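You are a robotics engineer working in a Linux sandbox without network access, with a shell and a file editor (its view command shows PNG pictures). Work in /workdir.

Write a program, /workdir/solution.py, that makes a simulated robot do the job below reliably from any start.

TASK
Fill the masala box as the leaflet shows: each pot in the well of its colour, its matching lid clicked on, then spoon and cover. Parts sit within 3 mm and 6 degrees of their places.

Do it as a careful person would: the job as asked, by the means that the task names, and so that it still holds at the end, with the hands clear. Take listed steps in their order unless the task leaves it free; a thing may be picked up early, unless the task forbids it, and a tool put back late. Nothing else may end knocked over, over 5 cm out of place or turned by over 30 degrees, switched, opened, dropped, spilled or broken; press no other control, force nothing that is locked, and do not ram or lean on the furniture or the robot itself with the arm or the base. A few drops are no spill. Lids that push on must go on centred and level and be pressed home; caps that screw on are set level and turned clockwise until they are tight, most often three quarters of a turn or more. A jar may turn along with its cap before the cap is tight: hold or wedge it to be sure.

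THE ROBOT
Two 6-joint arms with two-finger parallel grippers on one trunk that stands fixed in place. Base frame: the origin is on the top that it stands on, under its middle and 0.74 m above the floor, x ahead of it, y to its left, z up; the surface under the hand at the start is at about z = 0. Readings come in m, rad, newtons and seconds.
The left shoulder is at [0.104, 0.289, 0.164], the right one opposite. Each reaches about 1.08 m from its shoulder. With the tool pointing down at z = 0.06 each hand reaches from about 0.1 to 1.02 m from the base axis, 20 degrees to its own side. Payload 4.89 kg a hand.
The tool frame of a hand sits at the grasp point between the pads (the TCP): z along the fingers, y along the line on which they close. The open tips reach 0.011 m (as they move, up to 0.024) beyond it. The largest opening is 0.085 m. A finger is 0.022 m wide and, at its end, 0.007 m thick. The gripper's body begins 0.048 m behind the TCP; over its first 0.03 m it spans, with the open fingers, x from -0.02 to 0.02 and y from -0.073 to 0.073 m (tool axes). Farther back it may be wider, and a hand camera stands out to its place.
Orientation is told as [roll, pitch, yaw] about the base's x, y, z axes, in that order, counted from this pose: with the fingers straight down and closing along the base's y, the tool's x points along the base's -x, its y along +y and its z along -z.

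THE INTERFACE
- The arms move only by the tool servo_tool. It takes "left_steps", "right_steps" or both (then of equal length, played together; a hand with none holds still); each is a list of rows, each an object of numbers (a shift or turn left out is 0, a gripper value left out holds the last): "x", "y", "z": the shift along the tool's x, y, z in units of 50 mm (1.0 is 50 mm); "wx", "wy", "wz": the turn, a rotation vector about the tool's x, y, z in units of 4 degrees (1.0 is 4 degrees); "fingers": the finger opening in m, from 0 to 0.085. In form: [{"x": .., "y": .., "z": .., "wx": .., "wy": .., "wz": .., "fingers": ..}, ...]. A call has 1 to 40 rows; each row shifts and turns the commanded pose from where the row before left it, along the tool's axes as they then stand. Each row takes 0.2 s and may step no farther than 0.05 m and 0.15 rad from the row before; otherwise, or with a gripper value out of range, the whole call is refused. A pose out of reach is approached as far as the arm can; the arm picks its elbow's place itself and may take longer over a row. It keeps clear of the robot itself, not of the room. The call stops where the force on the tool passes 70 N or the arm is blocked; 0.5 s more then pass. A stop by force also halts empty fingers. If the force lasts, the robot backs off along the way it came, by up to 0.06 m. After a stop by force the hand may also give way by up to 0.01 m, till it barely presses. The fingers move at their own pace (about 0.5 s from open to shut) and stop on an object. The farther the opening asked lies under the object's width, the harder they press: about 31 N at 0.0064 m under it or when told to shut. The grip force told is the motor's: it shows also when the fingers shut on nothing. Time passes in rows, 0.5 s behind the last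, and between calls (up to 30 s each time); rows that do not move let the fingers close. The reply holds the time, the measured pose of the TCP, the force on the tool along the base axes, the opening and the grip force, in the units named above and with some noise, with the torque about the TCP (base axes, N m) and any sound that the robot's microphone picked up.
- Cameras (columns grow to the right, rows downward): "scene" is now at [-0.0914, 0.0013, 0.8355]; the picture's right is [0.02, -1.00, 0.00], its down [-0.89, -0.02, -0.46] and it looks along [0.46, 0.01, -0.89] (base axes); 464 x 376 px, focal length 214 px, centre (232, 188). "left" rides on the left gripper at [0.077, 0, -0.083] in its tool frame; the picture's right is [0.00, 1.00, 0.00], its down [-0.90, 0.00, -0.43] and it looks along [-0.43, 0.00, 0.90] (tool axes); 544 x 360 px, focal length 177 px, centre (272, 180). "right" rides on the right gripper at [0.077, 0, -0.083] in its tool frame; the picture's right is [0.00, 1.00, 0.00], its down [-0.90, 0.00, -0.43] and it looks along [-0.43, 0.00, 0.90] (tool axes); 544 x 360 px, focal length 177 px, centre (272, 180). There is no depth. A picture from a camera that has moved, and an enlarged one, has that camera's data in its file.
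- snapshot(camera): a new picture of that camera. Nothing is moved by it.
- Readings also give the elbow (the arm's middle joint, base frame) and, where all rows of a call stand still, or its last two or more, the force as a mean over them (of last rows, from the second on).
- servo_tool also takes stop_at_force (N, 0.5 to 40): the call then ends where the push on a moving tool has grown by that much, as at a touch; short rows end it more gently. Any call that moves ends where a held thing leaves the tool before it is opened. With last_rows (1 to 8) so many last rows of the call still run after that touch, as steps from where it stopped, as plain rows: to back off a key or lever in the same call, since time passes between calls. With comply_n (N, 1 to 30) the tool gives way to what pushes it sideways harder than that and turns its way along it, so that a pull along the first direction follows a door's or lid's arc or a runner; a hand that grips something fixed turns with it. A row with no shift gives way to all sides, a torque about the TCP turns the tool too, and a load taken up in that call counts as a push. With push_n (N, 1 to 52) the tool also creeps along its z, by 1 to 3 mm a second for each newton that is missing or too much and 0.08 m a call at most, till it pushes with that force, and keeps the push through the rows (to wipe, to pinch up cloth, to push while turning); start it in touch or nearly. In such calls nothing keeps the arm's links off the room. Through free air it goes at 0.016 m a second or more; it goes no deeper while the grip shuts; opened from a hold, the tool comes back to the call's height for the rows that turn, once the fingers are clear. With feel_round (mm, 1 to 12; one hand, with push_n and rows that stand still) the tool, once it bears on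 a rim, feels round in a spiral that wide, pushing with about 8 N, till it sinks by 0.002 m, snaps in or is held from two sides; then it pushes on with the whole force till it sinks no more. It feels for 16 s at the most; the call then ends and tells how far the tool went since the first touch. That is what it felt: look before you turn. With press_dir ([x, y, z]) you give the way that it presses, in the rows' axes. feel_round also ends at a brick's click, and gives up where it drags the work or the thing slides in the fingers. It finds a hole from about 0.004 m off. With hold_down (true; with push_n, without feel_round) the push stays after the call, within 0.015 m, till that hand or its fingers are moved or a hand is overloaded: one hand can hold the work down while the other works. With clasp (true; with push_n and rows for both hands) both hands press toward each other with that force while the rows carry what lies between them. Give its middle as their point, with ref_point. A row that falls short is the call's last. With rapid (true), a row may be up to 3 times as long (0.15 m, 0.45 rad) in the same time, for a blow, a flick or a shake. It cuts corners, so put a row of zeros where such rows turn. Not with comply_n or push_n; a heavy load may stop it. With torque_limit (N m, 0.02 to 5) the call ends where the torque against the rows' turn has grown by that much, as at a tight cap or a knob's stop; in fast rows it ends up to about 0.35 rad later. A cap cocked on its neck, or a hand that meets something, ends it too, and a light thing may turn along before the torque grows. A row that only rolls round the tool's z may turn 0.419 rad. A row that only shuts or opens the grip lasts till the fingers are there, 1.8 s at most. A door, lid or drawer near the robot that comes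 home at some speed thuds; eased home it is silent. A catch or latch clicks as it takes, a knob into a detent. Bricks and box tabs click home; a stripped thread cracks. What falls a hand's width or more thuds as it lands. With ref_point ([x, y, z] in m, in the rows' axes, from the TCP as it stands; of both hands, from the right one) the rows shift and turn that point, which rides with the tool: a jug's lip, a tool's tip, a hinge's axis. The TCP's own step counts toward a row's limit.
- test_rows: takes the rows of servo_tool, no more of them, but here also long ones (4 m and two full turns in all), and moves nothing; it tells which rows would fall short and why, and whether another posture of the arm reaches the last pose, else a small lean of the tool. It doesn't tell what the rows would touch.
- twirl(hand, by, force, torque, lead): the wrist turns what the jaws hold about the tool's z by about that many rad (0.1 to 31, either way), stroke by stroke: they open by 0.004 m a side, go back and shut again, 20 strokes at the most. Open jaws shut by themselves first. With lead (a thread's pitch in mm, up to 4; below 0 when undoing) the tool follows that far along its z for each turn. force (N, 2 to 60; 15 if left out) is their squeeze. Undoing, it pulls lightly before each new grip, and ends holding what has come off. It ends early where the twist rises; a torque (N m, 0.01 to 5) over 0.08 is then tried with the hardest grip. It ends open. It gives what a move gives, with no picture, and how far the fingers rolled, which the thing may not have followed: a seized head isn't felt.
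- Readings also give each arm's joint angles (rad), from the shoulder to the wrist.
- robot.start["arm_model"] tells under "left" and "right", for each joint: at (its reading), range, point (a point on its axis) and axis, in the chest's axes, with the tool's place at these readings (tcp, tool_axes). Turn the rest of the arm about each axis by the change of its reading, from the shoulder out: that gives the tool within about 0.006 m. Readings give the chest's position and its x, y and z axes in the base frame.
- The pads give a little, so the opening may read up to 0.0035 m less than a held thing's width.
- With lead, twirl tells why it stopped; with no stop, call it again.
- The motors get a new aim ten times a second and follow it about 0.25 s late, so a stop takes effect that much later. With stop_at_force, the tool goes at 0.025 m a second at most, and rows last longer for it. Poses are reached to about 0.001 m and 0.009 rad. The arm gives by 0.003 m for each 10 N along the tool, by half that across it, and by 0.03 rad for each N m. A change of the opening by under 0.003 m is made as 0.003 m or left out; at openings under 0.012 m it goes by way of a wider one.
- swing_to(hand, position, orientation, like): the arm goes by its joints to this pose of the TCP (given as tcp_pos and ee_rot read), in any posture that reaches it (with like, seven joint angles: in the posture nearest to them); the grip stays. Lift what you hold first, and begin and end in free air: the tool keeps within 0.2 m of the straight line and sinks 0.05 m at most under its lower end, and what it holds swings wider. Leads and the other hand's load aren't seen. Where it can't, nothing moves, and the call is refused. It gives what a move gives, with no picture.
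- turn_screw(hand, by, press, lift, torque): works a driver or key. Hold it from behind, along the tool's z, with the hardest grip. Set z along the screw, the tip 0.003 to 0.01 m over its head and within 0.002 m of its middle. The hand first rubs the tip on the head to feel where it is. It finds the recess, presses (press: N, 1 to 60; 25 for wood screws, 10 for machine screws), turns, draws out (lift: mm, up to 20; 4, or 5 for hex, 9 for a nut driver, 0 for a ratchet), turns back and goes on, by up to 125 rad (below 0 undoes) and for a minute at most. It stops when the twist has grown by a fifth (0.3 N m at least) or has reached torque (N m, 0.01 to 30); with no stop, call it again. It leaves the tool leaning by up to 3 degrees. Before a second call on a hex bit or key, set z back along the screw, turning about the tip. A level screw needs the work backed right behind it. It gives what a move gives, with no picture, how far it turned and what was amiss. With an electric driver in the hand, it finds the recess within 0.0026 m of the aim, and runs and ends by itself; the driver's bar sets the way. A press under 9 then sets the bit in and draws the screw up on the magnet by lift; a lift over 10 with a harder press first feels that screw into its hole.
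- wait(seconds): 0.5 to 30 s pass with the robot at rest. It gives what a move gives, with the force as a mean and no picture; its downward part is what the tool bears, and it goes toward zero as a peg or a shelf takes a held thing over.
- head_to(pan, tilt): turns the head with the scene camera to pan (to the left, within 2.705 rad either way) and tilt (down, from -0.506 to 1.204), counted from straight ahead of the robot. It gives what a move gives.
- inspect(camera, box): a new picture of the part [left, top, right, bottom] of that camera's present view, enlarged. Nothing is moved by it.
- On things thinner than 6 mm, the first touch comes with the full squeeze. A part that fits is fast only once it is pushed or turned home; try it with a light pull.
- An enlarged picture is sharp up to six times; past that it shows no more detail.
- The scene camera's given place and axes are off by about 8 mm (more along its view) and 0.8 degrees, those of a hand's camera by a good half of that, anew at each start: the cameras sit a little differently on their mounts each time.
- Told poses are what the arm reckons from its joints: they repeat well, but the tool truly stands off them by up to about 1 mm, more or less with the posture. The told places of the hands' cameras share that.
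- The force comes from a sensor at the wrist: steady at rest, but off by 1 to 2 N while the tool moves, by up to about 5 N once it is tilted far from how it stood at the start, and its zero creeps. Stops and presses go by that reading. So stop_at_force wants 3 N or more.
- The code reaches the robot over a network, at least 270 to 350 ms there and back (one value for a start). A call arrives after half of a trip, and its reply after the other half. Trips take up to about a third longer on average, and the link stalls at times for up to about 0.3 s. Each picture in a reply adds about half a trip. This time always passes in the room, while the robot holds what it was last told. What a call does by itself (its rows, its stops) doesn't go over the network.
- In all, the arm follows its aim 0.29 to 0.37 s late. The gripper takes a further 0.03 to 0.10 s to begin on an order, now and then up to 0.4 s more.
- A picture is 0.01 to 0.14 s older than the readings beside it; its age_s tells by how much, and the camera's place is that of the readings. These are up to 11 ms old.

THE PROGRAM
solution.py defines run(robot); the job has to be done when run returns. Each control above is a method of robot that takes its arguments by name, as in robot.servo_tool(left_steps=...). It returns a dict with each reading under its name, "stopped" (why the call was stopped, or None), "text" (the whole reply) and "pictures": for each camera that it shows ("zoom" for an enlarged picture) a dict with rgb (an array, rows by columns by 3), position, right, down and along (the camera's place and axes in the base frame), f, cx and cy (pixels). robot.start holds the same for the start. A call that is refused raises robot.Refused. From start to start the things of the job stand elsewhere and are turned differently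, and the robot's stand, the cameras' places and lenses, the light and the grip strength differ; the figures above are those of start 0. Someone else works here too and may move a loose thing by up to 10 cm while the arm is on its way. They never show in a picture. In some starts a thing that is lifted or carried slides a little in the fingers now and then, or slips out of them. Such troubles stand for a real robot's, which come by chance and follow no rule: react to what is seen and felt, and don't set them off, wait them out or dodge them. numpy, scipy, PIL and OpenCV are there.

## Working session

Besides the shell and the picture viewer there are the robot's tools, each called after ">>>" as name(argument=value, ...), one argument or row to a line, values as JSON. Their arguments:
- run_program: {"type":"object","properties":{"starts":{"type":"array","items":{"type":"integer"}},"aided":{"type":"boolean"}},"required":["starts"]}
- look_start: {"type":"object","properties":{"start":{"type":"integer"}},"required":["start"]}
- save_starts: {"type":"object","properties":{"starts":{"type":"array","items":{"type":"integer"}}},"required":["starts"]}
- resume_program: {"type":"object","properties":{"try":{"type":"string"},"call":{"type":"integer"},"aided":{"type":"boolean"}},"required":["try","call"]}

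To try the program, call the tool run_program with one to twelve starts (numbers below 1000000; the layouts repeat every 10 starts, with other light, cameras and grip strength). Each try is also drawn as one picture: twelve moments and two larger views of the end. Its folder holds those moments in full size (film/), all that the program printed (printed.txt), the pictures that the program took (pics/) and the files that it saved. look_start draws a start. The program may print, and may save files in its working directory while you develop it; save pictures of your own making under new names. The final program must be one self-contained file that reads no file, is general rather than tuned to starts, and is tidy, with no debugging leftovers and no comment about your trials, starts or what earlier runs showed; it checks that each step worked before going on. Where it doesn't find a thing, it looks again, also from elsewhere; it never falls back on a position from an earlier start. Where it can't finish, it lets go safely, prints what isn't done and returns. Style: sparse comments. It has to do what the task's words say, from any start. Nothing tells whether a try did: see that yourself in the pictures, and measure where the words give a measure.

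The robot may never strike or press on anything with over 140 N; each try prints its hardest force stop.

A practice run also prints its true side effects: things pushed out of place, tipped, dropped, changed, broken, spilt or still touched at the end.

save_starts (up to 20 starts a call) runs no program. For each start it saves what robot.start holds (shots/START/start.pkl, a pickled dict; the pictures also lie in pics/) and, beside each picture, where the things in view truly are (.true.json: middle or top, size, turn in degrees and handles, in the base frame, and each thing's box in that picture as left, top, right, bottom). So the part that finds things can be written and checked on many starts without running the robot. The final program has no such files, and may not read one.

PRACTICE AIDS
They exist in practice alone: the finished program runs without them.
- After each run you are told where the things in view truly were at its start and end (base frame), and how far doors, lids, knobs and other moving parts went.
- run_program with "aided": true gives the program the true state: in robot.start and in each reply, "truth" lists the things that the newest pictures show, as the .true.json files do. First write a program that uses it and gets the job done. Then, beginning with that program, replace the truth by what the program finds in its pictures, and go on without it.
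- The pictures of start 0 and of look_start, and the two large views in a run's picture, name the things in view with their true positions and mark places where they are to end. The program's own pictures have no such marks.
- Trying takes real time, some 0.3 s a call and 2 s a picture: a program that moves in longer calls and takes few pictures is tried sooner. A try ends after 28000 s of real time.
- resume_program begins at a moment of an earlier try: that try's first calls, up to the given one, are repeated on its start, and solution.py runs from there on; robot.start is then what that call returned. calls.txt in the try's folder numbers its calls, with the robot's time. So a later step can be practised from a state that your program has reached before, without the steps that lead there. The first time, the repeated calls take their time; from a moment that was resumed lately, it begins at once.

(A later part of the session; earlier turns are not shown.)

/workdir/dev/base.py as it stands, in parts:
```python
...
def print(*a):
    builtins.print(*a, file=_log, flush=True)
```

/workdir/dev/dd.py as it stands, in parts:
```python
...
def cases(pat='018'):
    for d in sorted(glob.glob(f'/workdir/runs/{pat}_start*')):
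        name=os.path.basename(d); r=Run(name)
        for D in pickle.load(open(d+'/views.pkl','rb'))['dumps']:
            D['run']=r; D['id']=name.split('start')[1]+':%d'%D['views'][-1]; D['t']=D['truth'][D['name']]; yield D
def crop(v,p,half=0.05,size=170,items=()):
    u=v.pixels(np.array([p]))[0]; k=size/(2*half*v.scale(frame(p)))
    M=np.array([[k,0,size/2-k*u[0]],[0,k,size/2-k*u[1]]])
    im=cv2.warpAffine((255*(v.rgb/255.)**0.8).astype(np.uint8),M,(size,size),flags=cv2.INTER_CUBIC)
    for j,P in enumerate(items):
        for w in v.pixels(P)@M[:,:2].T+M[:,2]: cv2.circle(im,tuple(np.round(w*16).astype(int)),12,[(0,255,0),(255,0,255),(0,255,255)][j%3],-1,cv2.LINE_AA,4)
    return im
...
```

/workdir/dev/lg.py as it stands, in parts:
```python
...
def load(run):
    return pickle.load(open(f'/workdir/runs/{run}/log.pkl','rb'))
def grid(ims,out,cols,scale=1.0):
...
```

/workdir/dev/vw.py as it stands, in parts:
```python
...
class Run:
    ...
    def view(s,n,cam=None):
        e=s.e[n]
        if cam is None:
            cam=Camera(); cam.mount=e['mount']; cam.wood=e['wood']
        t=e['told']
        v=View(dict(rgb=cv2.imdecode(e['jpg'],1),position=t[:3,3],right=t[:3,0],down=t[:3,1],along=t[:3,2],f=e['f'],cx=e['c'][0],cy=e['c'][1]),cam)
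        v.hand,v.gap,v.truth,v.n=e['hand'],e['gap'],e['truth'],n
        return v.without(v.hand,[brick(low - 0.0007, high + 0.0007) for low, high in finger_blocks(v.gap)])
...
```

```bash
cd /workdir; sed -n 1,420p src/d_job.py
```

```text
# The job

class Part:
    def __init__(self, kind, colour=""):
        self.kind, self.colour = kind, colour
        self.seat = frame((*WELLS.get(colour, SLOT if kind is SPOON else (0, 0)), kind.seat))
        self.opening = kind.width + (0.011 if colour else 0.016)
        self.pose = None  # where it was last seen
        self.held = None  # its pose in the hand
        self.seated = None  # its pose in the box
        self.clicked = False
        self.setbacks, self.tried = 0, []

    def __str__(self):
        return f"{self.colour} {self.kind.name}".strip()

    @property
    def done(self):
        return self.seated is not None and (self.clicked or self.kind is not LID)

    def sunk_outline(self, eye):
        curve = self.kind.outline(eye)
        return curve[curve[:, 2] + self.kind.seat >= BLOCK_TOP]

    def spans(self, across, up=0.0):
        return across, across, up, 0, 0, 0 if self.colour else across / self.kind.radius

    def looks_right(self, views, found, least=SURE):
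        if found.support < least or not self.colour:
            return found.support >= least
        gaps = colour_gaps(views, self.kind, found.pose)
        return gaps[self.colour] < min(0.4, *gaps.values()) + 0.1

    def surroundings(self, pose, margin):
        return apply(pose, drum(self.kind.radius + margin, self.kind.height))

    def grasp(self, yaw, lean):
        """The hand that takes the part; if it leans, the part lies near the pads' lower corner."""
        side = np.clip(0.02 * lean, -0.007, 0.007)
        point = apply(self.pose, [self.kind.tips * UP])[0] + (0.011 - abs(side)) * abs(np.sin(lean)) * UP
        return frame(point, yaw, lean) @ frame((-side, 0, tip_reach(self.kind.width)))

    def settings(self, pose, held):
        """The hands that set the part down there, in each heading that fits."""
        turns = np.arange(self.kind.turns) * 2 * np.pi / self.kind.turns
        return [pose @ frame(yaw=turn) @ np.linalg.inv(held) for turn in turns]

    def hover(self, hand):
        """From where both the held part and its seat are seen."""
        ahead = 0 if self.kind is COVER else 0.055
        return shifted(hand, frame(yaw=heading(hand))[:3, :3] @ (ahead, 0, CARRY - self.kind.seat))


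def approach(hand):
    """From where the part is looked at, down to where it is taken."""
    return [raised(hand, 0.022) @ frame(0.05 * UP), raised(hand, 0.022), hand]


class Job:
    def __init__(self, robot):
        self.robot = robot
        self.left, self.right = Arm(robot, "left"), Arm(robot, "right")
        self.pots, self.lids = ({colour: Part(kind, colour) for colour in WELLS} for kind in (POT, LID))
        self.spoon, self.cover = Part(SPOON), Part(COVER)
        self.small = [*self.pots.values(), *self.lids.values(), self.spoon]
        self.parts = [*self.small, self.cover]
        self.box = self.tray = self.cover_place = None

    def do(self):
        self.persist(self.glance)
        self.park(self.left)
        self.persist(self.adjust, self.right)
        self.park(self.right)
        self.persist(self.adjust, self.left)
        self.fill()
        self.park(self.left)
        while not self.cover.done:
            self.attend(self.right, self.cover)
        self.park(self.right)

    @staticmethod
    def persist(step, *arguments):
        for attempt in range(3):
            with contextlib.suppress(Setback):
                return step(attempt, *arguments)
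        return step(3, *arguments)

    def park(self, arm):
        """Lift an idle hand away. The right shoulder is turned back, since the left hand reaches across."""
        turn, z = (0.35, 0.63) if arm is self.right else (0, 0.45)
        arm.travel(frame((*arm.foot, z), turn) @ frame((0.4, -arm.sign * arm.SIDE_STEP, 0)),
                   0.36 if abs(arm.pose[1, 3]) > 0.5 else 0.2)

    # Finding things

    def box_outline(self, eye):
        return box_outline(eye, [part for part in self.small[:-1] if part.seated is not None])

    def glance(self, attempt):
        """Find the box and the cover roughly with the head's camera."""
        picture = self.robot.start["pictures"]["scene"]
        if attempt:
            for arm in (self.left, self.right):
                arm.travel(frame((0.36 + 0.03 * attempt, 0.85 * arm.foot[1], 0.5)), 0.3)
            self.robot.head_to(pan=0.1 * attempt * (-1) ** attempt, tilt=1.1)
            picture = self.robot.snapshot(camera="scene")["pictures"]["scene"]
        views = [View(picture, Camera())]
        box = likeliest(fit(views, box_outline, pose, (0.006, 0.006, 0, 0, 0, 0.06), 0.003)
                        for pose in find_pattern(views, BOX_PATTERN, (0.3, 0), 0.45, count=2))
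        if box.support < SURE:
            raise Setback("the box was not found")
        balance(views, box.pose)
        cover = likeliest(fit(views, cover_outline, pose, (0.009, 0.009, 0, 0, 0, 0.08), 0.003)
                          for pose in find_pattern(views, COVER_PATTERN, (0.3, -0.3), 0.4, count=4)
                          if apart(pose, box.pose) > 2 * BLOCK_HALF)
        if cover.support < 0.3:
            raise Setback("the cover was not found")
        self.box, self.cover_place = box.pose, cover.pose

    def behind(self, arm, view):
        """The view with what the hand holds masked."""
        for part in self.parts:
            if part.held is not None:
                view = view.without(arm.pose @ part.held, pieces(part.kind))
        return view

    def seek(self, arm, outline, pattern, last, depth=0.0):
        """Find the box or the cover near where it was. A camera that is not calibrated may be off in depth."""
        for yaw, ahead in ((0, 0.04), (0.8, 0.08), (-0.8, 0.08), (0, -0.02)):
            hand = frame((*last[:2, 3], 0.24), yaw, 0.15) @ frame((ahead, 0, 0))
            if arm.suits(hand):
                arm.travel(hand, 0.2)
                views = [self.behind(arm, arm.look())]
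                guesses = [fit(views, outline, last, (0.12, 0.12, 0, 0, 0, 0.16), 0.004).pose,
                           *find_pattern(views, pattern, last[:2, 3], 0.3)]
                best = likeliest(fit(views, outline, pose, (0.009, 0.009, depth, 0, 0, 0.03), 0.003) for pose in guesses)
                if best.support > SURE:
                    return levelled(best.pose, 0)
        raise Setback(f"the {pattern.name} was not found")

    def set_box(self, pose):
        self.box = pose
        for part in self.parts:
            if part.seated is not None:
                part.pose = pose @ part.seated

    def find_box(self, arm, depth=0.0):
        self.set_box(self.seek(arm, self.box_outline, BOX_PATTERN, self.box, depth))

    def follow_box(self, arm, views):
        """Confirm the box's pose in these views."""
        box = track(views, self.box_outline, self.box, [0, 1, 5], ((0.005, 0.005, 0, 0, 0, 0.03), 0.0012))
        if box.support < SURE:
            self.find_box(arm)
            raise Setback("the box is not where it was")
        self.set_box(box.pose)

    def view_box(self, arm, stands, radius):
        """Views of the box from these stands: heading, side step and height."""
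        views = []
        for yaw, side, z in stands:
            hand = frame((*self.box[:2, 3], z), arm.sign * yaw) @ frame((0.02, side, 0))
            if arm.suits(hand):
                arm.travel(hand, fingers=0.085)
                views.append(arm.look(apply(self.box, drum(radius, BLOCK_TOP))))
        return views

    def adjust(self, attempt, arm):
        """Calibrate a hand's camera on the box."""
        self.find_box(arm, 0.021)
        stands = [(1.0, 0.04, 0.17), (1.0, -0.04, 0.13), (0, 0, 0.15), (-1.1, -0.04, 0.17), (-1.1, 0.04, 0.13)]
        views = self.view_box(arm, np.add(stands, (-0.15 * attempt, 0, 0.01 * attempt)), 0.15)
        if len(views) >= 3:
            spans = 0.018, 0.018, 0.021, 0, 0, 0.03
            box = calibrate(views, [fit([view], box_outline, self.box, spans, 0.003, (3, 4)).pose for view in views])
            if min(rate([view], box_outline, box).support for view in views) > 0.6:
                self.box = box
                balance(views, box)
                return
        arm.camera.mount = np.eye(4)
        raise Setback(f"the {arm.side} camera's views of the box do not agree")

    def in_seat(self, views, part):
        return fit(views, part.sunk_outline, self.box @ part.seat, part.spans(0.002))

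    def sits(self, views, part, least=SURE):
        """Whether these views show the part in its seat (a lid: more clearly than the bare pot). Notes its pose."""
        found = self.in_seat(views, part)
        if part.kind is LID:
            least = max(0.3, self.in_seat(views, self.pots[part.colour]).support)
        if not part.looks_right(views, found, least) or apart(self.box @ part.seat, found.pose) > 0.003:
            return False
        part.pose, part.seated = found.pose, relative(self.box, found.pose)
        return True

    def audit(self):
        """See that the parts put in the box are still in their seats."""
        views = self.view_box(self.left, [(0.4, 0, 0.18), (-0.9, 0, 0.18)], 0.19)
        self.follow_box(self.left, views)
        for part in reversed(self.small):
            hidden = part.kind is POT and self.lids[part.colour].seated is not None
            if part.seated is not None and not hidden and not self.sits(views, part):
                part.pose = part.seated = None
                part.setbacks += 1
        return views

    def survey(self, attempt):
        """Look over the box and the table for all the small parts."""
        arm, box_views = self.left, self.audit()
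        views = list(box_views)
        swing = 0.3 * np.sin(2.2 * attempt)
        for bearing, radius, lean in ((-1.3, 0.24, 0.35), (-0.6, 0.24, 0.35), (0.25, 0.24, 0.35),
                                      (0.05, 0.42, 0.1), (-0.5, 0.42, 0.1)):
            hand = frame((*arm.foot, 0.19), bearing + swing * radius / 0.3) @ frame((radius, 0, 0), lean=lean)
            if (self.tray is None or clearance(hand, [0.085], self.leaflet()) > 0.01) and arm.can_go([hand]):
                arm.travel(hand)
                views.append(arm.look(apply(hand @ arm.eye, [(-0.3, -0.27, 0.27), (0.3, 0.1, 0.27)])))
        self.take_stock(views)
        for part in self.small:
            if part.pose is None and (part.kind is not LID or self.pots[part.colour].seated is not None):
                self.sits(box_views, part, 0.55)

    def lies_free(self, pose):
        """Whether a place is on the table or tray, outside the box and not behind the leaflet's foot."""
        behind = pose[0, 3] > self.far_edge() and abs(pose[1, 3] - self.box[1, 3]) < 0.3
        return not behind and not square(*relative(self.box, pose)[:2, 3], BOX_HALF) and -0.003 < pose[2, 3] < 0.008

    def take_stock(self, views):
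        area = (0.28, 0.2), 0.45
        tray = likeliest(fit(views, tray_outline, pose, (0.006, 0.006, 0, 0, 0, 0.05), 0.002)
                         for pose in find_pattern(views, TRAY_PATTERN, *area, count=2))
        self.tray = tray.pose if tray.support > SURE else self.tray
        loose = [part for part in self.small if part.seated is None]
        fits = [(fit(views, kind.outline, pose, (0.002, 0.002), 0.0015, (2,)), kind)
                for kind in (POT, LID) if any(part.kind is kind for part in loose)
                for pose in find_rounds(views, kind, *area, 0.002, 20) if self.lies_free(pose)]
        kept = []
        for found, kind in sorted(fits, key=lambda item: -item[0].support):
            if found.support > 0.35 and self.lies_free(found.pose) and all(apart(found.pose, k[0].pose) > 0.04 for k in kept):
                kept.append((found, kind, colour_gaps(views, kind, found.pose)))
        merit = np.zeros((len(loose), len(kept)))
        for (row, part), (column, (found, kind, gaps)) in itertools.product(enumerate(loose), enumerate(kept)):
            merit[row, column] = max(0, found.support - gaps[part.colour]) if kind is part.kind else 0
        for part in loose:
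            part.pose = None
        for row, column in zip(*linear_sum_assignment(-merit)):
            if merit[row, column] > 0.15:
                loose[row].pose = kept[column][0].pose
        if self.spoon in loose:
            fits = [fit(views, spoon_outline, pose @ frame(yaw=turn), (0.006, 0.003, 0, 0, 0, 0.08), 0.0015, (2,))
                    for pose in find_pattern(views, SPOON_PATTERN, *area, 0.002, 4) for turn in (0, np.pi)]
            fits = [found for found in fits if found.support > SURE and self.lies_free(found.pose)]
            self.spoon.pose = likeliest(fits).pose if fits else None

    # Planning

    def far_edge(self):
        if self.tray is None:
            return self.box[0, 3] + 0.18
        return max(apply(self.tray, tray_outline(None)[:, :3])[:, 0].max(), self.box[0, 3] + BOX_HALF)

    def leaflet(self):
        """Points on the leaflet, which leans back behind the work."""
        y, z = ground((self.box[1, 3], 0), 0.3, 0.015).reshape(-1, 2).T
        return np.c_[self.far_edge() + 0.015 + 0.2 * z, y, z][z >= 0]

    def obstacles(self, part):
        """Points on top of everything but this part."""
        box = [slab(BLOCK_HALF, BLOCK_TOP, 0.006), rectangle(BOX_HALF, PLINTH_TOP, 0.005)[:, :3],
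               rectangle(SLOT_HALF, RAIL_TOP, 0.004, SLOT)[:, :3]]
        clouds = [apply(self.box, np.vstack(box)), self.leaflet()]
        if self.tray is not None:
            clouds += [apply(self.tray, rectangle(np.subtract(TRAY_HALF, inset), TRAY_RIM, 0.003)[:, :3])
                       for inset in (0, 0.004)]
        return np.vstack(clouds + [apply(other.pose, roof(other.kind)) for other in self.parts
                                   if other is not part and other.pose is not None])

    def choose(self, arm, part, ways):
        """Of these ways for the hand, the handiest with room round it that the arm can follow."""
        points, options = self.obstacles(part), []
        for way in ways:
            rooms = [clearance(pose, (part.opening, part.kind.width), points) for pose in way if arm.suits(pose)]
            if len(rooms) == len(way) and rooms[0] > 0.003:
                hand, posture = way[-1], arm.posture(way[-1])
                repeats = sum(apart(hand, old) < 0.02 and abs(wrap(heading(hand) - heading(old))) < 0.3 for old in part.tried)
                options.append((400 * max(0, 0.005 - min(rooms)) + 1.2 * tilt(hand) + 0.7 * repeats
                                + 20 * max(0, 0.285 - np.linalg.norm(posture[:2])) + 0.15 * abs(heading(hand))
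                                + 0.05 * abs(posture[3] - arm.posture(arm.pose)[3]), way))
        for _, way in sorted(options, key=lambda option: option[0])[:30]:
            if arm.can_go(way):
                part.tried.append(way[-1])
                return way[-1]
        raise Setback(f"the hand cannot get there with the {part}")

    # Handling

    def fill(self):
        """Bring in the small parts in their order, till a last look shows them all in their seats."""
        while not all(part.done for part in self.small):
            self.attend(self.left, next(part for part in self.small if not part.done))
            if all(part.done for part in self.small):
                self.persist(lambda attempt: self.audit())

    def attend(self, arm, part):
        """Take a part from where it stands as far as it will go."""
        try:
            if part.pose is None:
                self.locate(arm, part)
            if part.seated is None:
                if part.held is None:
                    self.pick(arm, part)
                self.place(arm, part)
                self.examine(arm, part)
            if not part.done:
                self.click(arm, part)
        except Setback:
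            part.setbacks += 1
            self.withdraw(arm, part)
            if part.setbacks >= PATIENCE:
                raise

    def locate(self, arm, part):
        if part is not self.cover:
            self.survey(part.setbacks)
        elif not part.setbacks or not self.sits(self.view_box(arm, [(0, 0, 0.2)], 0.17), part):
            part.pose = self.cover_place = self.seek(arm, cover_outline, COVER_PATTERN, self.cover_place)
        if part.pose is None:
            raise Setback(f"the {part} was not found")

    def withdraw(self, arm, part):
        if part.held is not None and not self.holds(arm, part):
            part.held = part.pose = None
        elif part.held is None and 0.004 < arm.gap < part.opening - 0.003:
            arm.grip(part.opening)
        if arm.pose[2, 3] < 0.12:
            arm.move(*approach(arm.aim)[1::-1], step=0.02)
        if part.held is not None and part.setbacks % 3 == 0:
            with contextlib.suppress(Setback):
                self.put_back(arm, part)

    @staticmethod
    def holds(arm, part):
        return abs(arm.gap - part.kind.width) < 0.004

    def spot(self, arm, part, span):
        """Look closely at a part that lies where it was last seen."""
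        outline, step = part.kind.outline, max(0.001, span / 6)
        views = [arm.look(part.surroundings(part.pose, span + 0.008))]
        fits = [fit(views, outline, levelled(part.pose), part.spans(span), step, (2,))]
        if tilt(part.pose) > 0.03:
            fits.append(fit(views, outline, part.pose, part.spans(span), step, (2, 3, 4)))
        part.pose = likeliest(fits).pose
        if not part.looks_right(views, likeliest(fits)):
            part.pose = None
            raise Setback(f"the {part} is not where it was")

    def pick(self, arm, part):
        count = {POT: 36, LID: 36, SPOON: 2, COVER: 4}[part.kind]
        hands = [part.grasp(heading(part.pose) + turn * 2 * np.pi / count, lean)
                 for turn in range(count) for lean in (0, 0.17, 0.33, 0.46, 0.58, -0.17, -0.33)]
        hands = [hand for hand in hands if arm.suits(hand)]
        hands = [hand for hand in hands
                 if any(map(arm.suits, part.settings(self.box @ part.seat, relative(hand, part.pose))))] or hands
        hand = self.choose(arm, part, [approach(hand) for hand in hands])
        yaw, lean = heading(hand), arm.posture(hand)[4]
        arm.travel(approach(hand)[0], fingers=part.opening)
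        self.spot(arm, part, 0.006)
        _, above, hand = approach(part.grasp(yaw, lean))
        arm.reach(above, stop_at_force=5)
        arm.move(hand, step=0.003, stop_at_force=4)
        if arm.pose[2, 3] > hand[2, 3] + 0.002:
            raise Setback(f"the fingers met something beside the {part}")
        self.spot(arm, part, 0.003)
        held = relative(arm.pose, turned_to(part.pose, yaw) if part.colour else part.pose)
        arm.grip(0)
        if not self.holds(arm, part):
            part.pose = None
            raise Setback(f"the fingers missed the {part}")
        part.held, part.tried, part.clicked = shifted(held, (0, -held[1, 3], 0)), [], False
        away, above, _ = approach(arm.aim)
        arm.reach(above, arm.beyond_shoulder(away, part.kind.radius), step=0.02)

    def weigh_up(self, arm, part, view):
        """See how the part lies in the fingers; it may have slid."""
        free = [0, 1, 2] if part.colour else [0, 1, 2, 5]
        if part is self.cover:
            searches = [((0.006, 0.006, 0.006, 0.02, 0.2, 0.04), 0.003)]
        else:
            searches = [((0.009, 0, 0.009, 0, pitch), 0.0015) for pitch in (0, 0.3)]
        found = track([view], part.kind.outline, arm.pose @ part.held, free, *searches)
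        if not self.holds(arm, part) or found.support < 0.3:
            raise Setback(f"the {part} was not seen in the fingers")
        part.held = relative(arm.pose, found.pose)

    def place(self, arm, part):
        hand = self.choose(arm, part, [[part.hover(hand), hand] for hand in part.settings(self.box @ part.seat, part.held)])
        home, hover = relative(self.box, hand @ part.held), part.hover(hand)
        arm.travel(hover, hover[2, 3])
        view = arm.look(np.vstack([part.surroundings(arm.pose @ part.held, 0.01), apply(self.box @ home, drum(0.07, 0.02))]))
        self.weigh_up(arm, part, view)
        views = [self.behind(arm, view)]
        self.follow_box(arm, views)
        seat = self.box @ home
        if part.kind is LID:
            pot = self.pots[part.colour]
            if not self.sits(views, pot):
                raise Setback(f"the {pot} was not seen in its well")
            seat[:2, 3] = pot.pose[:2, 3]
        above = raised(seat @ np.linalg.inv(part.held), CARRY - part.kind.seat)
        arm.reach(above, step=0.03)
        arm.trim(above, part.held)
        self.lower(arm, part, seat)
        self.let_go(arm, part)

    def lower(self, arm, part, seat):
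        """Set the held part into its seat; where it stands on the rim, feel round for the way in."""
        kind, arm.heard = part.kind, ""
        step, force = (0.002, 5) if kind is LID else (0.003, 7)
```

```bash
cd /workdir; sed -n '421,$p' src/d_job.py
```

```text
        arm.move(raised(arm.aim, kind.seat - CARRY - 0.002), step=step, stop_at_force=force)
        for width in (2, 4, None):
            if not self.holds(arm, part):
                raise Setback(f"the {part} slipped out")
            if (arm.pose @ part.held)[2, 3] < kind.seat + kind.astray:
                return
            view = arm.look(part.surroundings(arm.pose @ part.held, 0.07))
            self.weigh_up(arm, part, view)
            pose = arm.pose @ part.held
            if pose[2, 3] < kind.seat + kind.astray:
                return
            in_place = rate([self.behind(arm, view)], self.box_outline, self.box).support > 0.3
            if not width or not in_place or pose[2, 3] > kind.rim + 0.003 or apart(pose, seat) > 0.003:
                raise Setback(f"the {part} did not go in")
            arm.play([{}] * 3, push_n=8, feel_round=width, press_dir=[float(value) for value in -arm.pose[2, :3] * TOOL_AXES])

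    def let_go(self, arm, part):
        part.pose, part.held = arm.pose @ part.held, None
        arm.grip(part.opening)
        arm.reach(*approach(arm.aim)[1::-1], step=0.03)

    def put_back(self, arm, part):
        """Set the held part down where it came from; the spoon, which may need another grip, on the empty tray."""
        places = [levelled(part.pose)]
        if part is self.spoon and self.tray is not None:
            places = [frame((*self.tray[:2, 3], 0.004), heading(self.box) + turn) for turn in (0, 0.7, -0.7)]
        hands = [hand for place in places for hand in part.settings(place, part.held)]
        hand = self.choose(arm, part, [[raised(hand, CARRY), hand] for hand in hands])
        arm.travel(raised(hand, CARRY), hand[2, 3] + CARRY)
        arm.move(raised(hand, -0.004), step=0.003, stop_at_force=5)
        self.let_go(arm, part)
        part.pose = None

    def examine(self, arm, part):
        """See from above whether the part sits in its seat."""
        last, part.pose, part.seated = part.pose, None, None
        views = [arm.look(part.surroundings(last, 0 if part is self.cover else 0.06))]
        self.follow_box(arm, [views[0].without(last, pieces(part.kind))])
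        if not self.sits(views, part):
            found = fit(views, part.kind.outline, levelled(last), part.spans(0.008, 0.008), 0.002, (3, 4))
            part.pose = found.pose if found.support > SURE else None
            raise Setback(f"the {part} does not sit in its place")

    def click(self, arm, lid):
        """Press a lid home with the shut finger tips."""
        def press(yaw):
            return frame((*lid.pose[:2, 3], LID.seat + LID.height + tip_reach(0)), yaw)

        if lid.setbacks or tilt(arm.pose) > 0.05:
            hand = self.choose(arm, lid, [approach(press(yaw)) for yaw in np.arange(-3, 3.1, 0.5)])
            arm.travel(approach(hand)[0], fingers=lid.opening)
            self.examine(arm, lid)
        hand = press(heading(arm.pose))
        arm.reach(raised(hand, 0.02), fingers=0)
        arm.move(raised(hand, -0.006), step=0.002, stop_at_force=3)
        if abs(arm.pose[2, 3] - hand[2, 3]) < 0.003:
            arm.play([{"z": 0.04}] * (6 + min(lid.setbacks, 4)) + [{}] * 3)
        arm.move(raised(arm.pose, 0.05))
        if "snap" not in arm.heard:
            raise Setback(f"the {lid} did not click")
        lid.clicked, arm.heard = True, ""

    def give_up(self):
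        """Set down what is held and lift the hands clear."""
        for arm, parts in ((self.left, self.small), (self.right, [self.cover])):
            for part in parts:
                if part.held is not None:
                    with contextlib.suppress(Setback):
                        self.put_back(arm, part)
                if part.held is not None:
                    arm.move(raised(arm.pose, -arm.pose[2, 3]), step=0.003, stop_at_force=5)
                    arm.grip(part.opening)
            arm.move(raised(arm.pose, max(0, 0.2 - arm.pose[2, 3])))


def run(robot):
    job = Job(robot)
    try:
        job.do()
    except (Setback, robot.Refused) as reason:
        job.give_up()
        print(f"Stopped: {reason}. Not done: {', '.join(str(part) for part in job.parts if not part.done) or 'nothing'}.")
    else:
        print("The box is filled and covered.")
```

```bash
cd /workdir; cat dev/mk.sh; cat dev/dd.py; cat dev/drop.py; python3 -c "
import pickle
s=pickle.load(open('shots/0/start.pkl','rb'))
print(s['arm_model']['left']['range']); print(s['arm_model']['right']['range'])"; cd dev; python3 dd.py lid
```

```text
#!/bin/bash
# mk.sh [extra files...] : build solution.py
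cd /workdir; cat src/a_head.py src/b_vision.py src/c_arm.py "$@" > solution.py; python3 -m py_compile solution.py && wc -l solution.py
from vw import *
import os
def cases(pat='018'):
    for d in sorted(glob.glob(f'/workdir/runs/{pat}_start*')):
        name=os.path.basename(d); r=Run(name)
        for D in pickle.load(open(d+'/views.pkl','rb'))['dumps']:
            D['run']=r; D['id']=name.split('start')[1]+':%d'%D['views'][-1]; D['t']=D['truth'][D['name']]; yield D
def crop(v,p,half=0.05,size=170,items=()):
    u=v.pixels(np.array([p]))[0]; k=size/(2*half*v.scale(frame(p)))
    M=np.array([[k,0,size/2-k*u[0]],[0,k,size/2-k*u[1]]])
    im=cv2.warpAffine((255*(v.rgb/255.)**0.8).astype(np.uint8),M,(size,size),flags=cv2.INTER_CUBIC)
    for j,P in enumerate(items):
        for w in v.pixels(P)@M[:,:2].T+M[:,2]: cv2.circle(im,tuple(np.round(w*16).astype(int)),12,[(0,255,0),(255,0,255),(0,255,255)][j%3],-1,cv2.LINE_AA,4)
    return im
if __name__=='__main__':
    ims=[]
    for D in cases():
        if sys.argv[1] in D['part'] and D['t']['tilt']>3:
            row=[crop(D['run'].view(n),D['t']['centre']) for n in D['views']]+[np.zeros((170,170,3),np.uint8)]*(4-len(D['views']))
            cv2.putText(row[0],D['id']+' t%d'%D['t']['tilt'],(2,14),0,.5,(255,255,0),1); ims+=row
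    grid(ims,'a.png',8)


# ---- dev only: let go on purpose in mid-carry, to see how parts come to rest ----
_rng = None
def _name(part):
    N = dict(zip(WELLS, ("turmeric", "chilli", "fenugreek", "cumin", "mustard", "salt", "rock salt")))
    return {"pot": N.get(part.colour, "") + " pot", "lid": part.colour + " spice lid", "spoon": "wooden spice spoon", "cover": "masala box cover"}[part.kind.name]
def _look_round(self, arm, centre, radius):
    views = []
    for turn in (-2.3, -0.8, 0.8, 2.3):
        hand = frame((*centre, 0.18), arm.plane(centre - arm.foot) + turn) @ frame((-0.03, 0, 0))
        hand = arm.beyond_shoulder(hand, 0.14)
        if clearance(hand, [0.085], self.leaflet()) > 0.01 and arm.can_go([hand]):
            arm.travel(hand, fingers=0.085)
            views.append(arm.look(drum(radius, 0.08) + (*centre, 0)))
    return views
_place = Job.place
def _drop_place(self, arm, part):
    global _rng, _mode
    if _rng is None:
        seed = int(abs(self.robot.start["left_tcp_pos"][0]) * 1e4); _rng = np.random.default_rng(seed); _mode = "pot" if self.box[1, 3] > -0.035 else "lid"
    if getattr(part, "dropped", False) or (part.kind is POT) != (_mode == "pot") or part is self.cover:
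        return _place(self, arm, part)
    part.dropped = True
    hand = self.choose(arm, part, [[part.hover(hand), hand] for hand in part.settings(self.box @ part.seat, part.held)])
    hover = part.hover(hand); way = [arm.aim, *arm.route(hover, hover[2, 3])]
    k = int(_rng.integers(2, len(way) - 1))
    rows = [arm.row(a, b) | ({"fingers": part.kind.width + 0.008} if i >= k - 1 else {}) for i, (a, b) in enumerate(itertools.pairwise(way[:k + 2]))]
    arm.play(rows); centre = arm.pose[:2, 3].copy(); before = part.pose; part.held = part.pose = None
    arm.move(raised(arm.pose, 0.05)); self.robot.wait(seconds=2)
    views = _look_round(self, arm, centre, 0.15)
    t = _state["truth"][_name(part)]
    log("DROPPED", part, "at", mm(centre), "->", mm(t["centre"]), "tilt", t["tilt"], "foot", t["foot_top_z"][0], "rel box", mm(relative(self.box, frame(t["centre"]))[:2, 3]), "views", [v.n for v in views])
    _dumps.append(dict(part=str(part), centre=centre, views=[v.n for v in views], truth=dict(_state["truth"]), name=_name(part), box=self.box, tray=self.tray, cover=self.cover_place,
                       parts={str(p): (p.pose, p.seated) for p in self.parts}, skipped=[_name(p) for p in _skipped]))
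    if t["tilt"] > 3 or t["foot_top_z"][0] > 0.006:
        _skipped.append(part); self.small.remove(part); self.parts.remove(part)
    raise Setback("dropped on purpose")
_skipped = []
Job.place = _drop_place
_obst = Job.obstacles
Job.obstacles = lambda self, part: np.vstack([_obst(self, part)] + [drum(0.03, 0.001) + (*_state["truth"][_name(p)]["centre"][:2], _state["truth"][_name(p)]["foot_top_z"][1]) for p in _skipped])
Job.box_outline = lambda self, eye: box_outline(eye, [p for p in self.small if p.colour and p.seated is not None])
def _fill(self):
    for part in list(self.small):
        if _mode_is("pot") and part.kind is not POT: break
        while part in self.small and not part.done and part.setbacks < 3:
            self.attend(self.left, part)
        if part.held is not None:
            self.left.grip(part.opening); part.held = None
    raise Setback("data collected")
_mode_is = lambda m: globals().get("_mode") == m
Job.fill = _fill
[[-2.96706, 2.96706], [-1.65806, 1.95477], [0.0, 0.0], [0.03491, 2.86234], [-1.15192, 4.76475], [-2.96706, 2.96706], [-3.05433, 3.05433]]
[[-2.96706, 2.96706], [-1.65806, 1.95477], [0.0, 0.0], [0.03491, 2.86234], [-1.15192, 4.76475], [-2.96706, 2.96706], [-3.05433, 3.05433]]
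```

View /workdir/v/a.png

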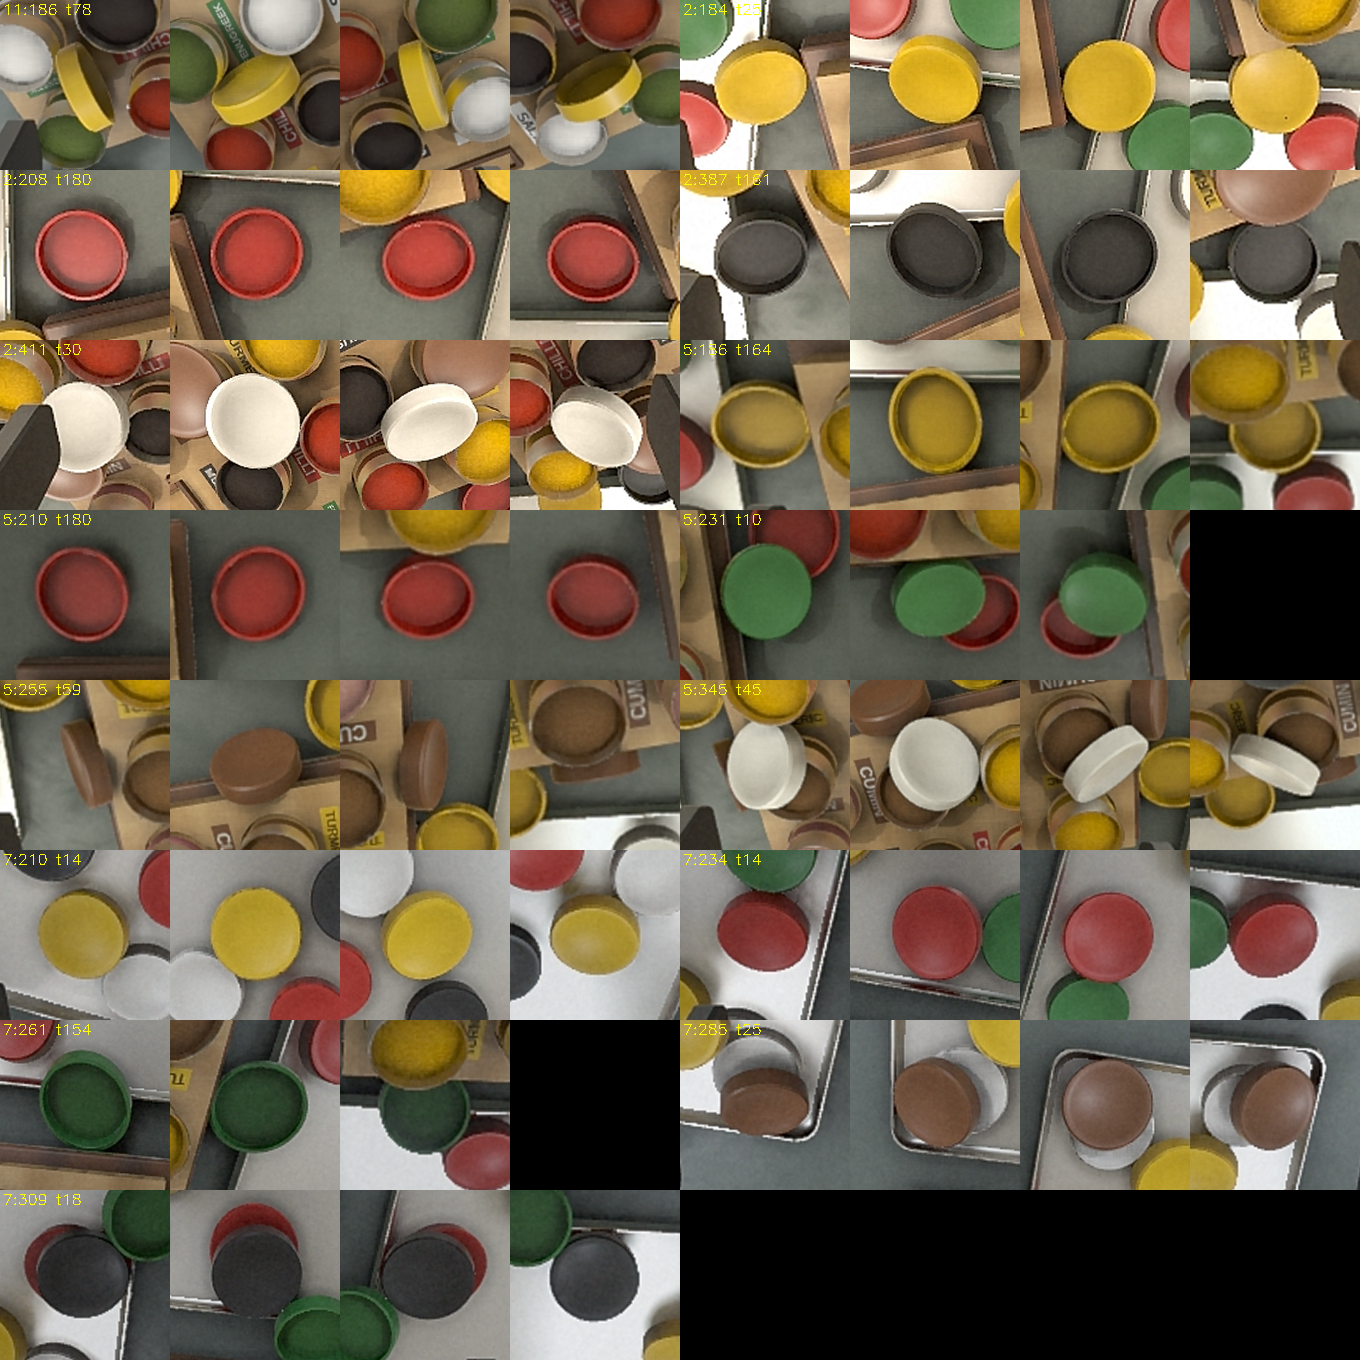

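```bash
cd /workdir; cp -r src old/src4; cd dev; sed -n 1,60p vw.py; cat > t1.py <<'E'
from dd import *
ims=[];k=0
for D in cases():
    t=D['t']
    print(D['id'],D['part'],round(t['tilt']),np.round(t['centre'],3),np.round(t['foot_top_z'],3),len(D['views']),'d=%.2f'%np.hypot(*(np.array(t['centre'][:2])-D['centre'])))
    if 'pot' in D['part'] and t['tilt']>80 and k<9:
        k+=1
        if k%2: ims+=[crop(D['run'].view(n),t['centre'],0.04,300) for n in D['views'][:3]]+[np.zeros((300,300,3),np.uint8)]*(3-len(D['views']))
grid(ims[:12],'a.png',3)
print(t)
E
python3 t1.py
```

```text
import sys,time,pickle,glob
from lg import grid
exec(''.join(open('/workdir/src/'+f).read() for f in ('a_head.py','b_vision.py','c_arm.py','d_job.py')))
np.set_printoptions(precision=2,suppress=True,linewidth=200)
def mm(v): return "(" + ",".join("%.1f" % (x * 1e3) for x in np.ravel(v)) + ")"
def ps(p): return "None" if p is None else mm(p[:3, 3]) + "y%.1f t%.1f" % (np.degrees(heading(p)), np.degrees(tilt(p)))
def tp(t): return frame((*t['centre'][:2],t['foot_top_z'][0]),np.radians(t['yaw']))
class Run:
    def __init__(s,name):
        d=pickle.load(open(f'/workdir/runs/{name}/views.pkl','rb')); s.e={e['n']:e for e in d['views']}; s.fits=d['fits']
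    def view(s,n,cam=None):
        e=s.e[n]
        if cam is None:
            cam=Camera(); cam.mount=e['mount']; cam.wood=e['wood']
        t=e['told']
        v=View(dict(rgb=cv2.imdecode(e['jpg'],1),position=t[:3,3],right=t[:3,0],down=t[:3,1],along=t[:3,2],f=e['f'],cx=e['c'][0],cy=e['c'][1]),cam)
        v.hand,v.gap,v.truth,v.n=e['hand'],e['gap'],e['truth'],n
        return v.without(v.hand,[brick(low - 0.0007, high + 0.0007) for low, high in finger_blocks(v.gap)])
    def of(s,n): return [f for f in s.fits if f['n']==n]
def draw(v,items,k=1.5,gamma=0.8):
    im=cv2.resize((255*(v.rgb/255.)**gamma).astype(np.uint8),None,fx=k,fy=k,interpolation=cv2.INTER_CUBIC)
    for c in cv2.findContours((v.free>0.5).astype(np.uint8),cv2.RETR_LIST,cv2.CHAIN_APPROX_SIMPLE)[0]: cv2.polylines(im,[((c+.5)*k).astype(np.int32)],True,(0,120,255),1)
    for j,(kind,pose) in enumerate(items):
        P=apply(pose,Trace(v,kind,pose).points if callable(kind) else kind)
        for u in (v.pixels(P)+.5)*k-.5: cv2.circle(im,tuple(np.round(u*16).astype(int)),16,[(0,255,0),(255,0,255),(0,255,255),(255,255,0)][j%4],-1,cv2.LINE_AA,4)
    cv2.putText(im,str(v.n),(5,20),0,0.7,(0,255,255),2)
    return im
if __name__=='__main__':
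    cols=int(sys.argv[1]); k=float(sys.argv[2]); ims=[]
    for a in sys.argv[3:]:
        if 'start' in a: r=Run(a); continue
        n=int(a); v=r.view(n); F=r.of(n)
        if F: v.free=np.unpackbits(F[-1]['free'])[:v.free.size].reshape(v.free.shape).astype(np.float32)
        ims.append(draw(v,[(f['points'],f['pose']) for f in F],k))
    grid(ims,'a.png',cols)
0:66 yellow pot 161 [ 0.5  -0.05  0.03] [-0.    0.06] 3 d=0.05
0:90 red pot 85 [0.42 0.15 0.04] [0.01 0.07] 4 d=0.12
0:111 green pot 0 [0.47 0.17 0.03] [0.   0.05] 3 d=0.07
0:168 brown pot 89 [0.39 0.19 0.04] [0.01 0.07] 3 d=0.12
0:192 black pot 118 [0.38 0.12 0.04] [0.   0.07] 4 d=0.03
0:216 white pot 90 [0.46 0.35 0.03] [0.   0.05] 4 d=0.24
0:237 pink pot 180 [0.39 0.2  0.03] [0.   0.05] 3 d=0.11
11:186 yellow lid 78 [ 0.17 -0.08  0.07] [0.03 0.1 ] 4 d=0.06
11:210 red lid 0 [0.27 0.12 0.01] [0.   0.02] 4 d=0.03
2:184 yellow lid 25 [0.31 0.08 0.02] [0.   0.04] 4 d=0.08
2:208 red lid 180 [0.38 0.04 0.01] [0.   0.01] 4 d=0.05
2:232 green lid 0 [0.34 0.12 0.01] [0.   0.02] 4 d=0.07
2:320 brown lid 0 [0.08 0.19 0.01] [0.   0.01] 4 d=0.06
2:387 black lid 161 [0.24 0.06 0.01] [-0.    0.03] 4 d=0.11
2:411 white lid 30 [ 0.29 -0.04  0.07] [0.05 0.09] 4 d=0.09
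3:69 yellow pot 90 [0.45 0.17 0.02] [-0.01  0.05] 4 d=0.04
3:93 red pot 0 [0.38 0.48 0.03] [0.   0.05] 4 d=0.07
3:149 green pot 0 [0.45 0.14 0.02] [0.   0.05] 3 d=0.06
3:209 brown pot 90 [0.39 0.37 0.03] [-0.01  0.06] 4 d=0.16
3:233 black pot 90 [0.42 0.45 0.03] [-0.01  0.06] 4 d=0.13
3:257 white pot 90 [0.34 0.33 0.03] [-0.01  0.06] 4 d=0.10
3:281 pink pot 0 [0.44 0.34 0.03] [0.   0.05] 4 d=0.08
5:186 yellow lid 164 [0.29 0.11 0.01] [-0.    0.03] 4 d=0.13
5:210 red lid 180 [0.39 0.05 0.01] [0.   0.01] 4 d=0.08
5:231 green lid 10 [0.38 0.02 0.02] [0.01 0.04] 3 d=0.07
5:255 brown lid 59 [0.24 0.08 0.03] [-0.01  0.06] 4 d=0.08
5:279 black lid 0 [0.28 0.16 0.01] [0.   0.02] 4 d=0.06
5:345 white lid 45 [0.26 0.04 0.06] [0.04 0.09] 4 d=0.06
5:369 pink lid 0 [0.26 0.34 0.01] [0.   0.02] 4 d=0.10
5:435 spoon 32 [0.2  0.08 0.03] [-0.    0.06] 4 d=0.10
7:210 yellow lid 14 [0.27 0.17 0.02] [0.   0.03] 4 d=0.05
7:234 red lid 14 [0.34 0.12 0.02] [0.   0.03] 4 d=0.07
7:261 green lid 154 [0.38 0.07 0.02] [-0.    0.04] 3 d=0.12
7:285 brown lid 25 [0.23 0.12 0.02] [0.   0.04] 4 d=0.06
7:309 black lid 18 [0.34 0.11 0.02] [0.01 0.04] 4 d=0.07
7:375 pink lid 0 [0.32 0.28 0.01] [0.   0.02] 4 d=0.13
7:442 spoon 0 [0.29 0.34 0.01] [0.   0.02] 4 d=0.05
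8:69 yellow pot 0 [0.46 0.33 0.03] [0.   0.05] 4 d=0.07
8:129 red pot 90 [0.32 0.28 0.03] [0.   0.05] 4 d=0.03
8:153 green pot 66 [0.33 0.11 0.03] [-0.01  0.06] 4 d=0.08
8:177 brown pot 0 [ 0.36 -0.03  0.07] [0.04 0.09] 4 d=0.07
8:201 black pot 90 [0.38 0.26 0.03] [0.   0.05] 4 d=0.11
8:225 white pot 84 [0.36 0.12 0.03] [0.   0.06] 4 d=0.06
9:66 yellow pot 0 [0.46 0.43 0.03] [0.   0.05] 3 d=0.07
9:125 red pot 0 [0.39 0.48 0.03] [0.   0.05] 4 d=0.07
9:182 green pot 180 [0.49 0.04 0.02] [0.   0.05] 3 d=0.09
9:206 brown pot 90 [0.35 0.26 0.03] [-0.01  0.06] 4 d=0.12
9:230 black pot 29 [0.43 0.31 0.03] [-0.    0.07] 4 d=0.03
9:254 white pot 90 [0.5  0.19 0.02] [-0.01  0.05] 4 d=0.12
9:278 pink pot 90 [0.46 0.35 0.03] [-0.01  0.06] 4 d=0.09
{'name': 'rock salt pot', 'centre': [0.458, 0.347, 0.027], 'size': [0.046, 0.046, 0.046], 'yaw': -42.0, 'tilt': 90, 'foot_top_z': [-0.005, 0.059]}
```

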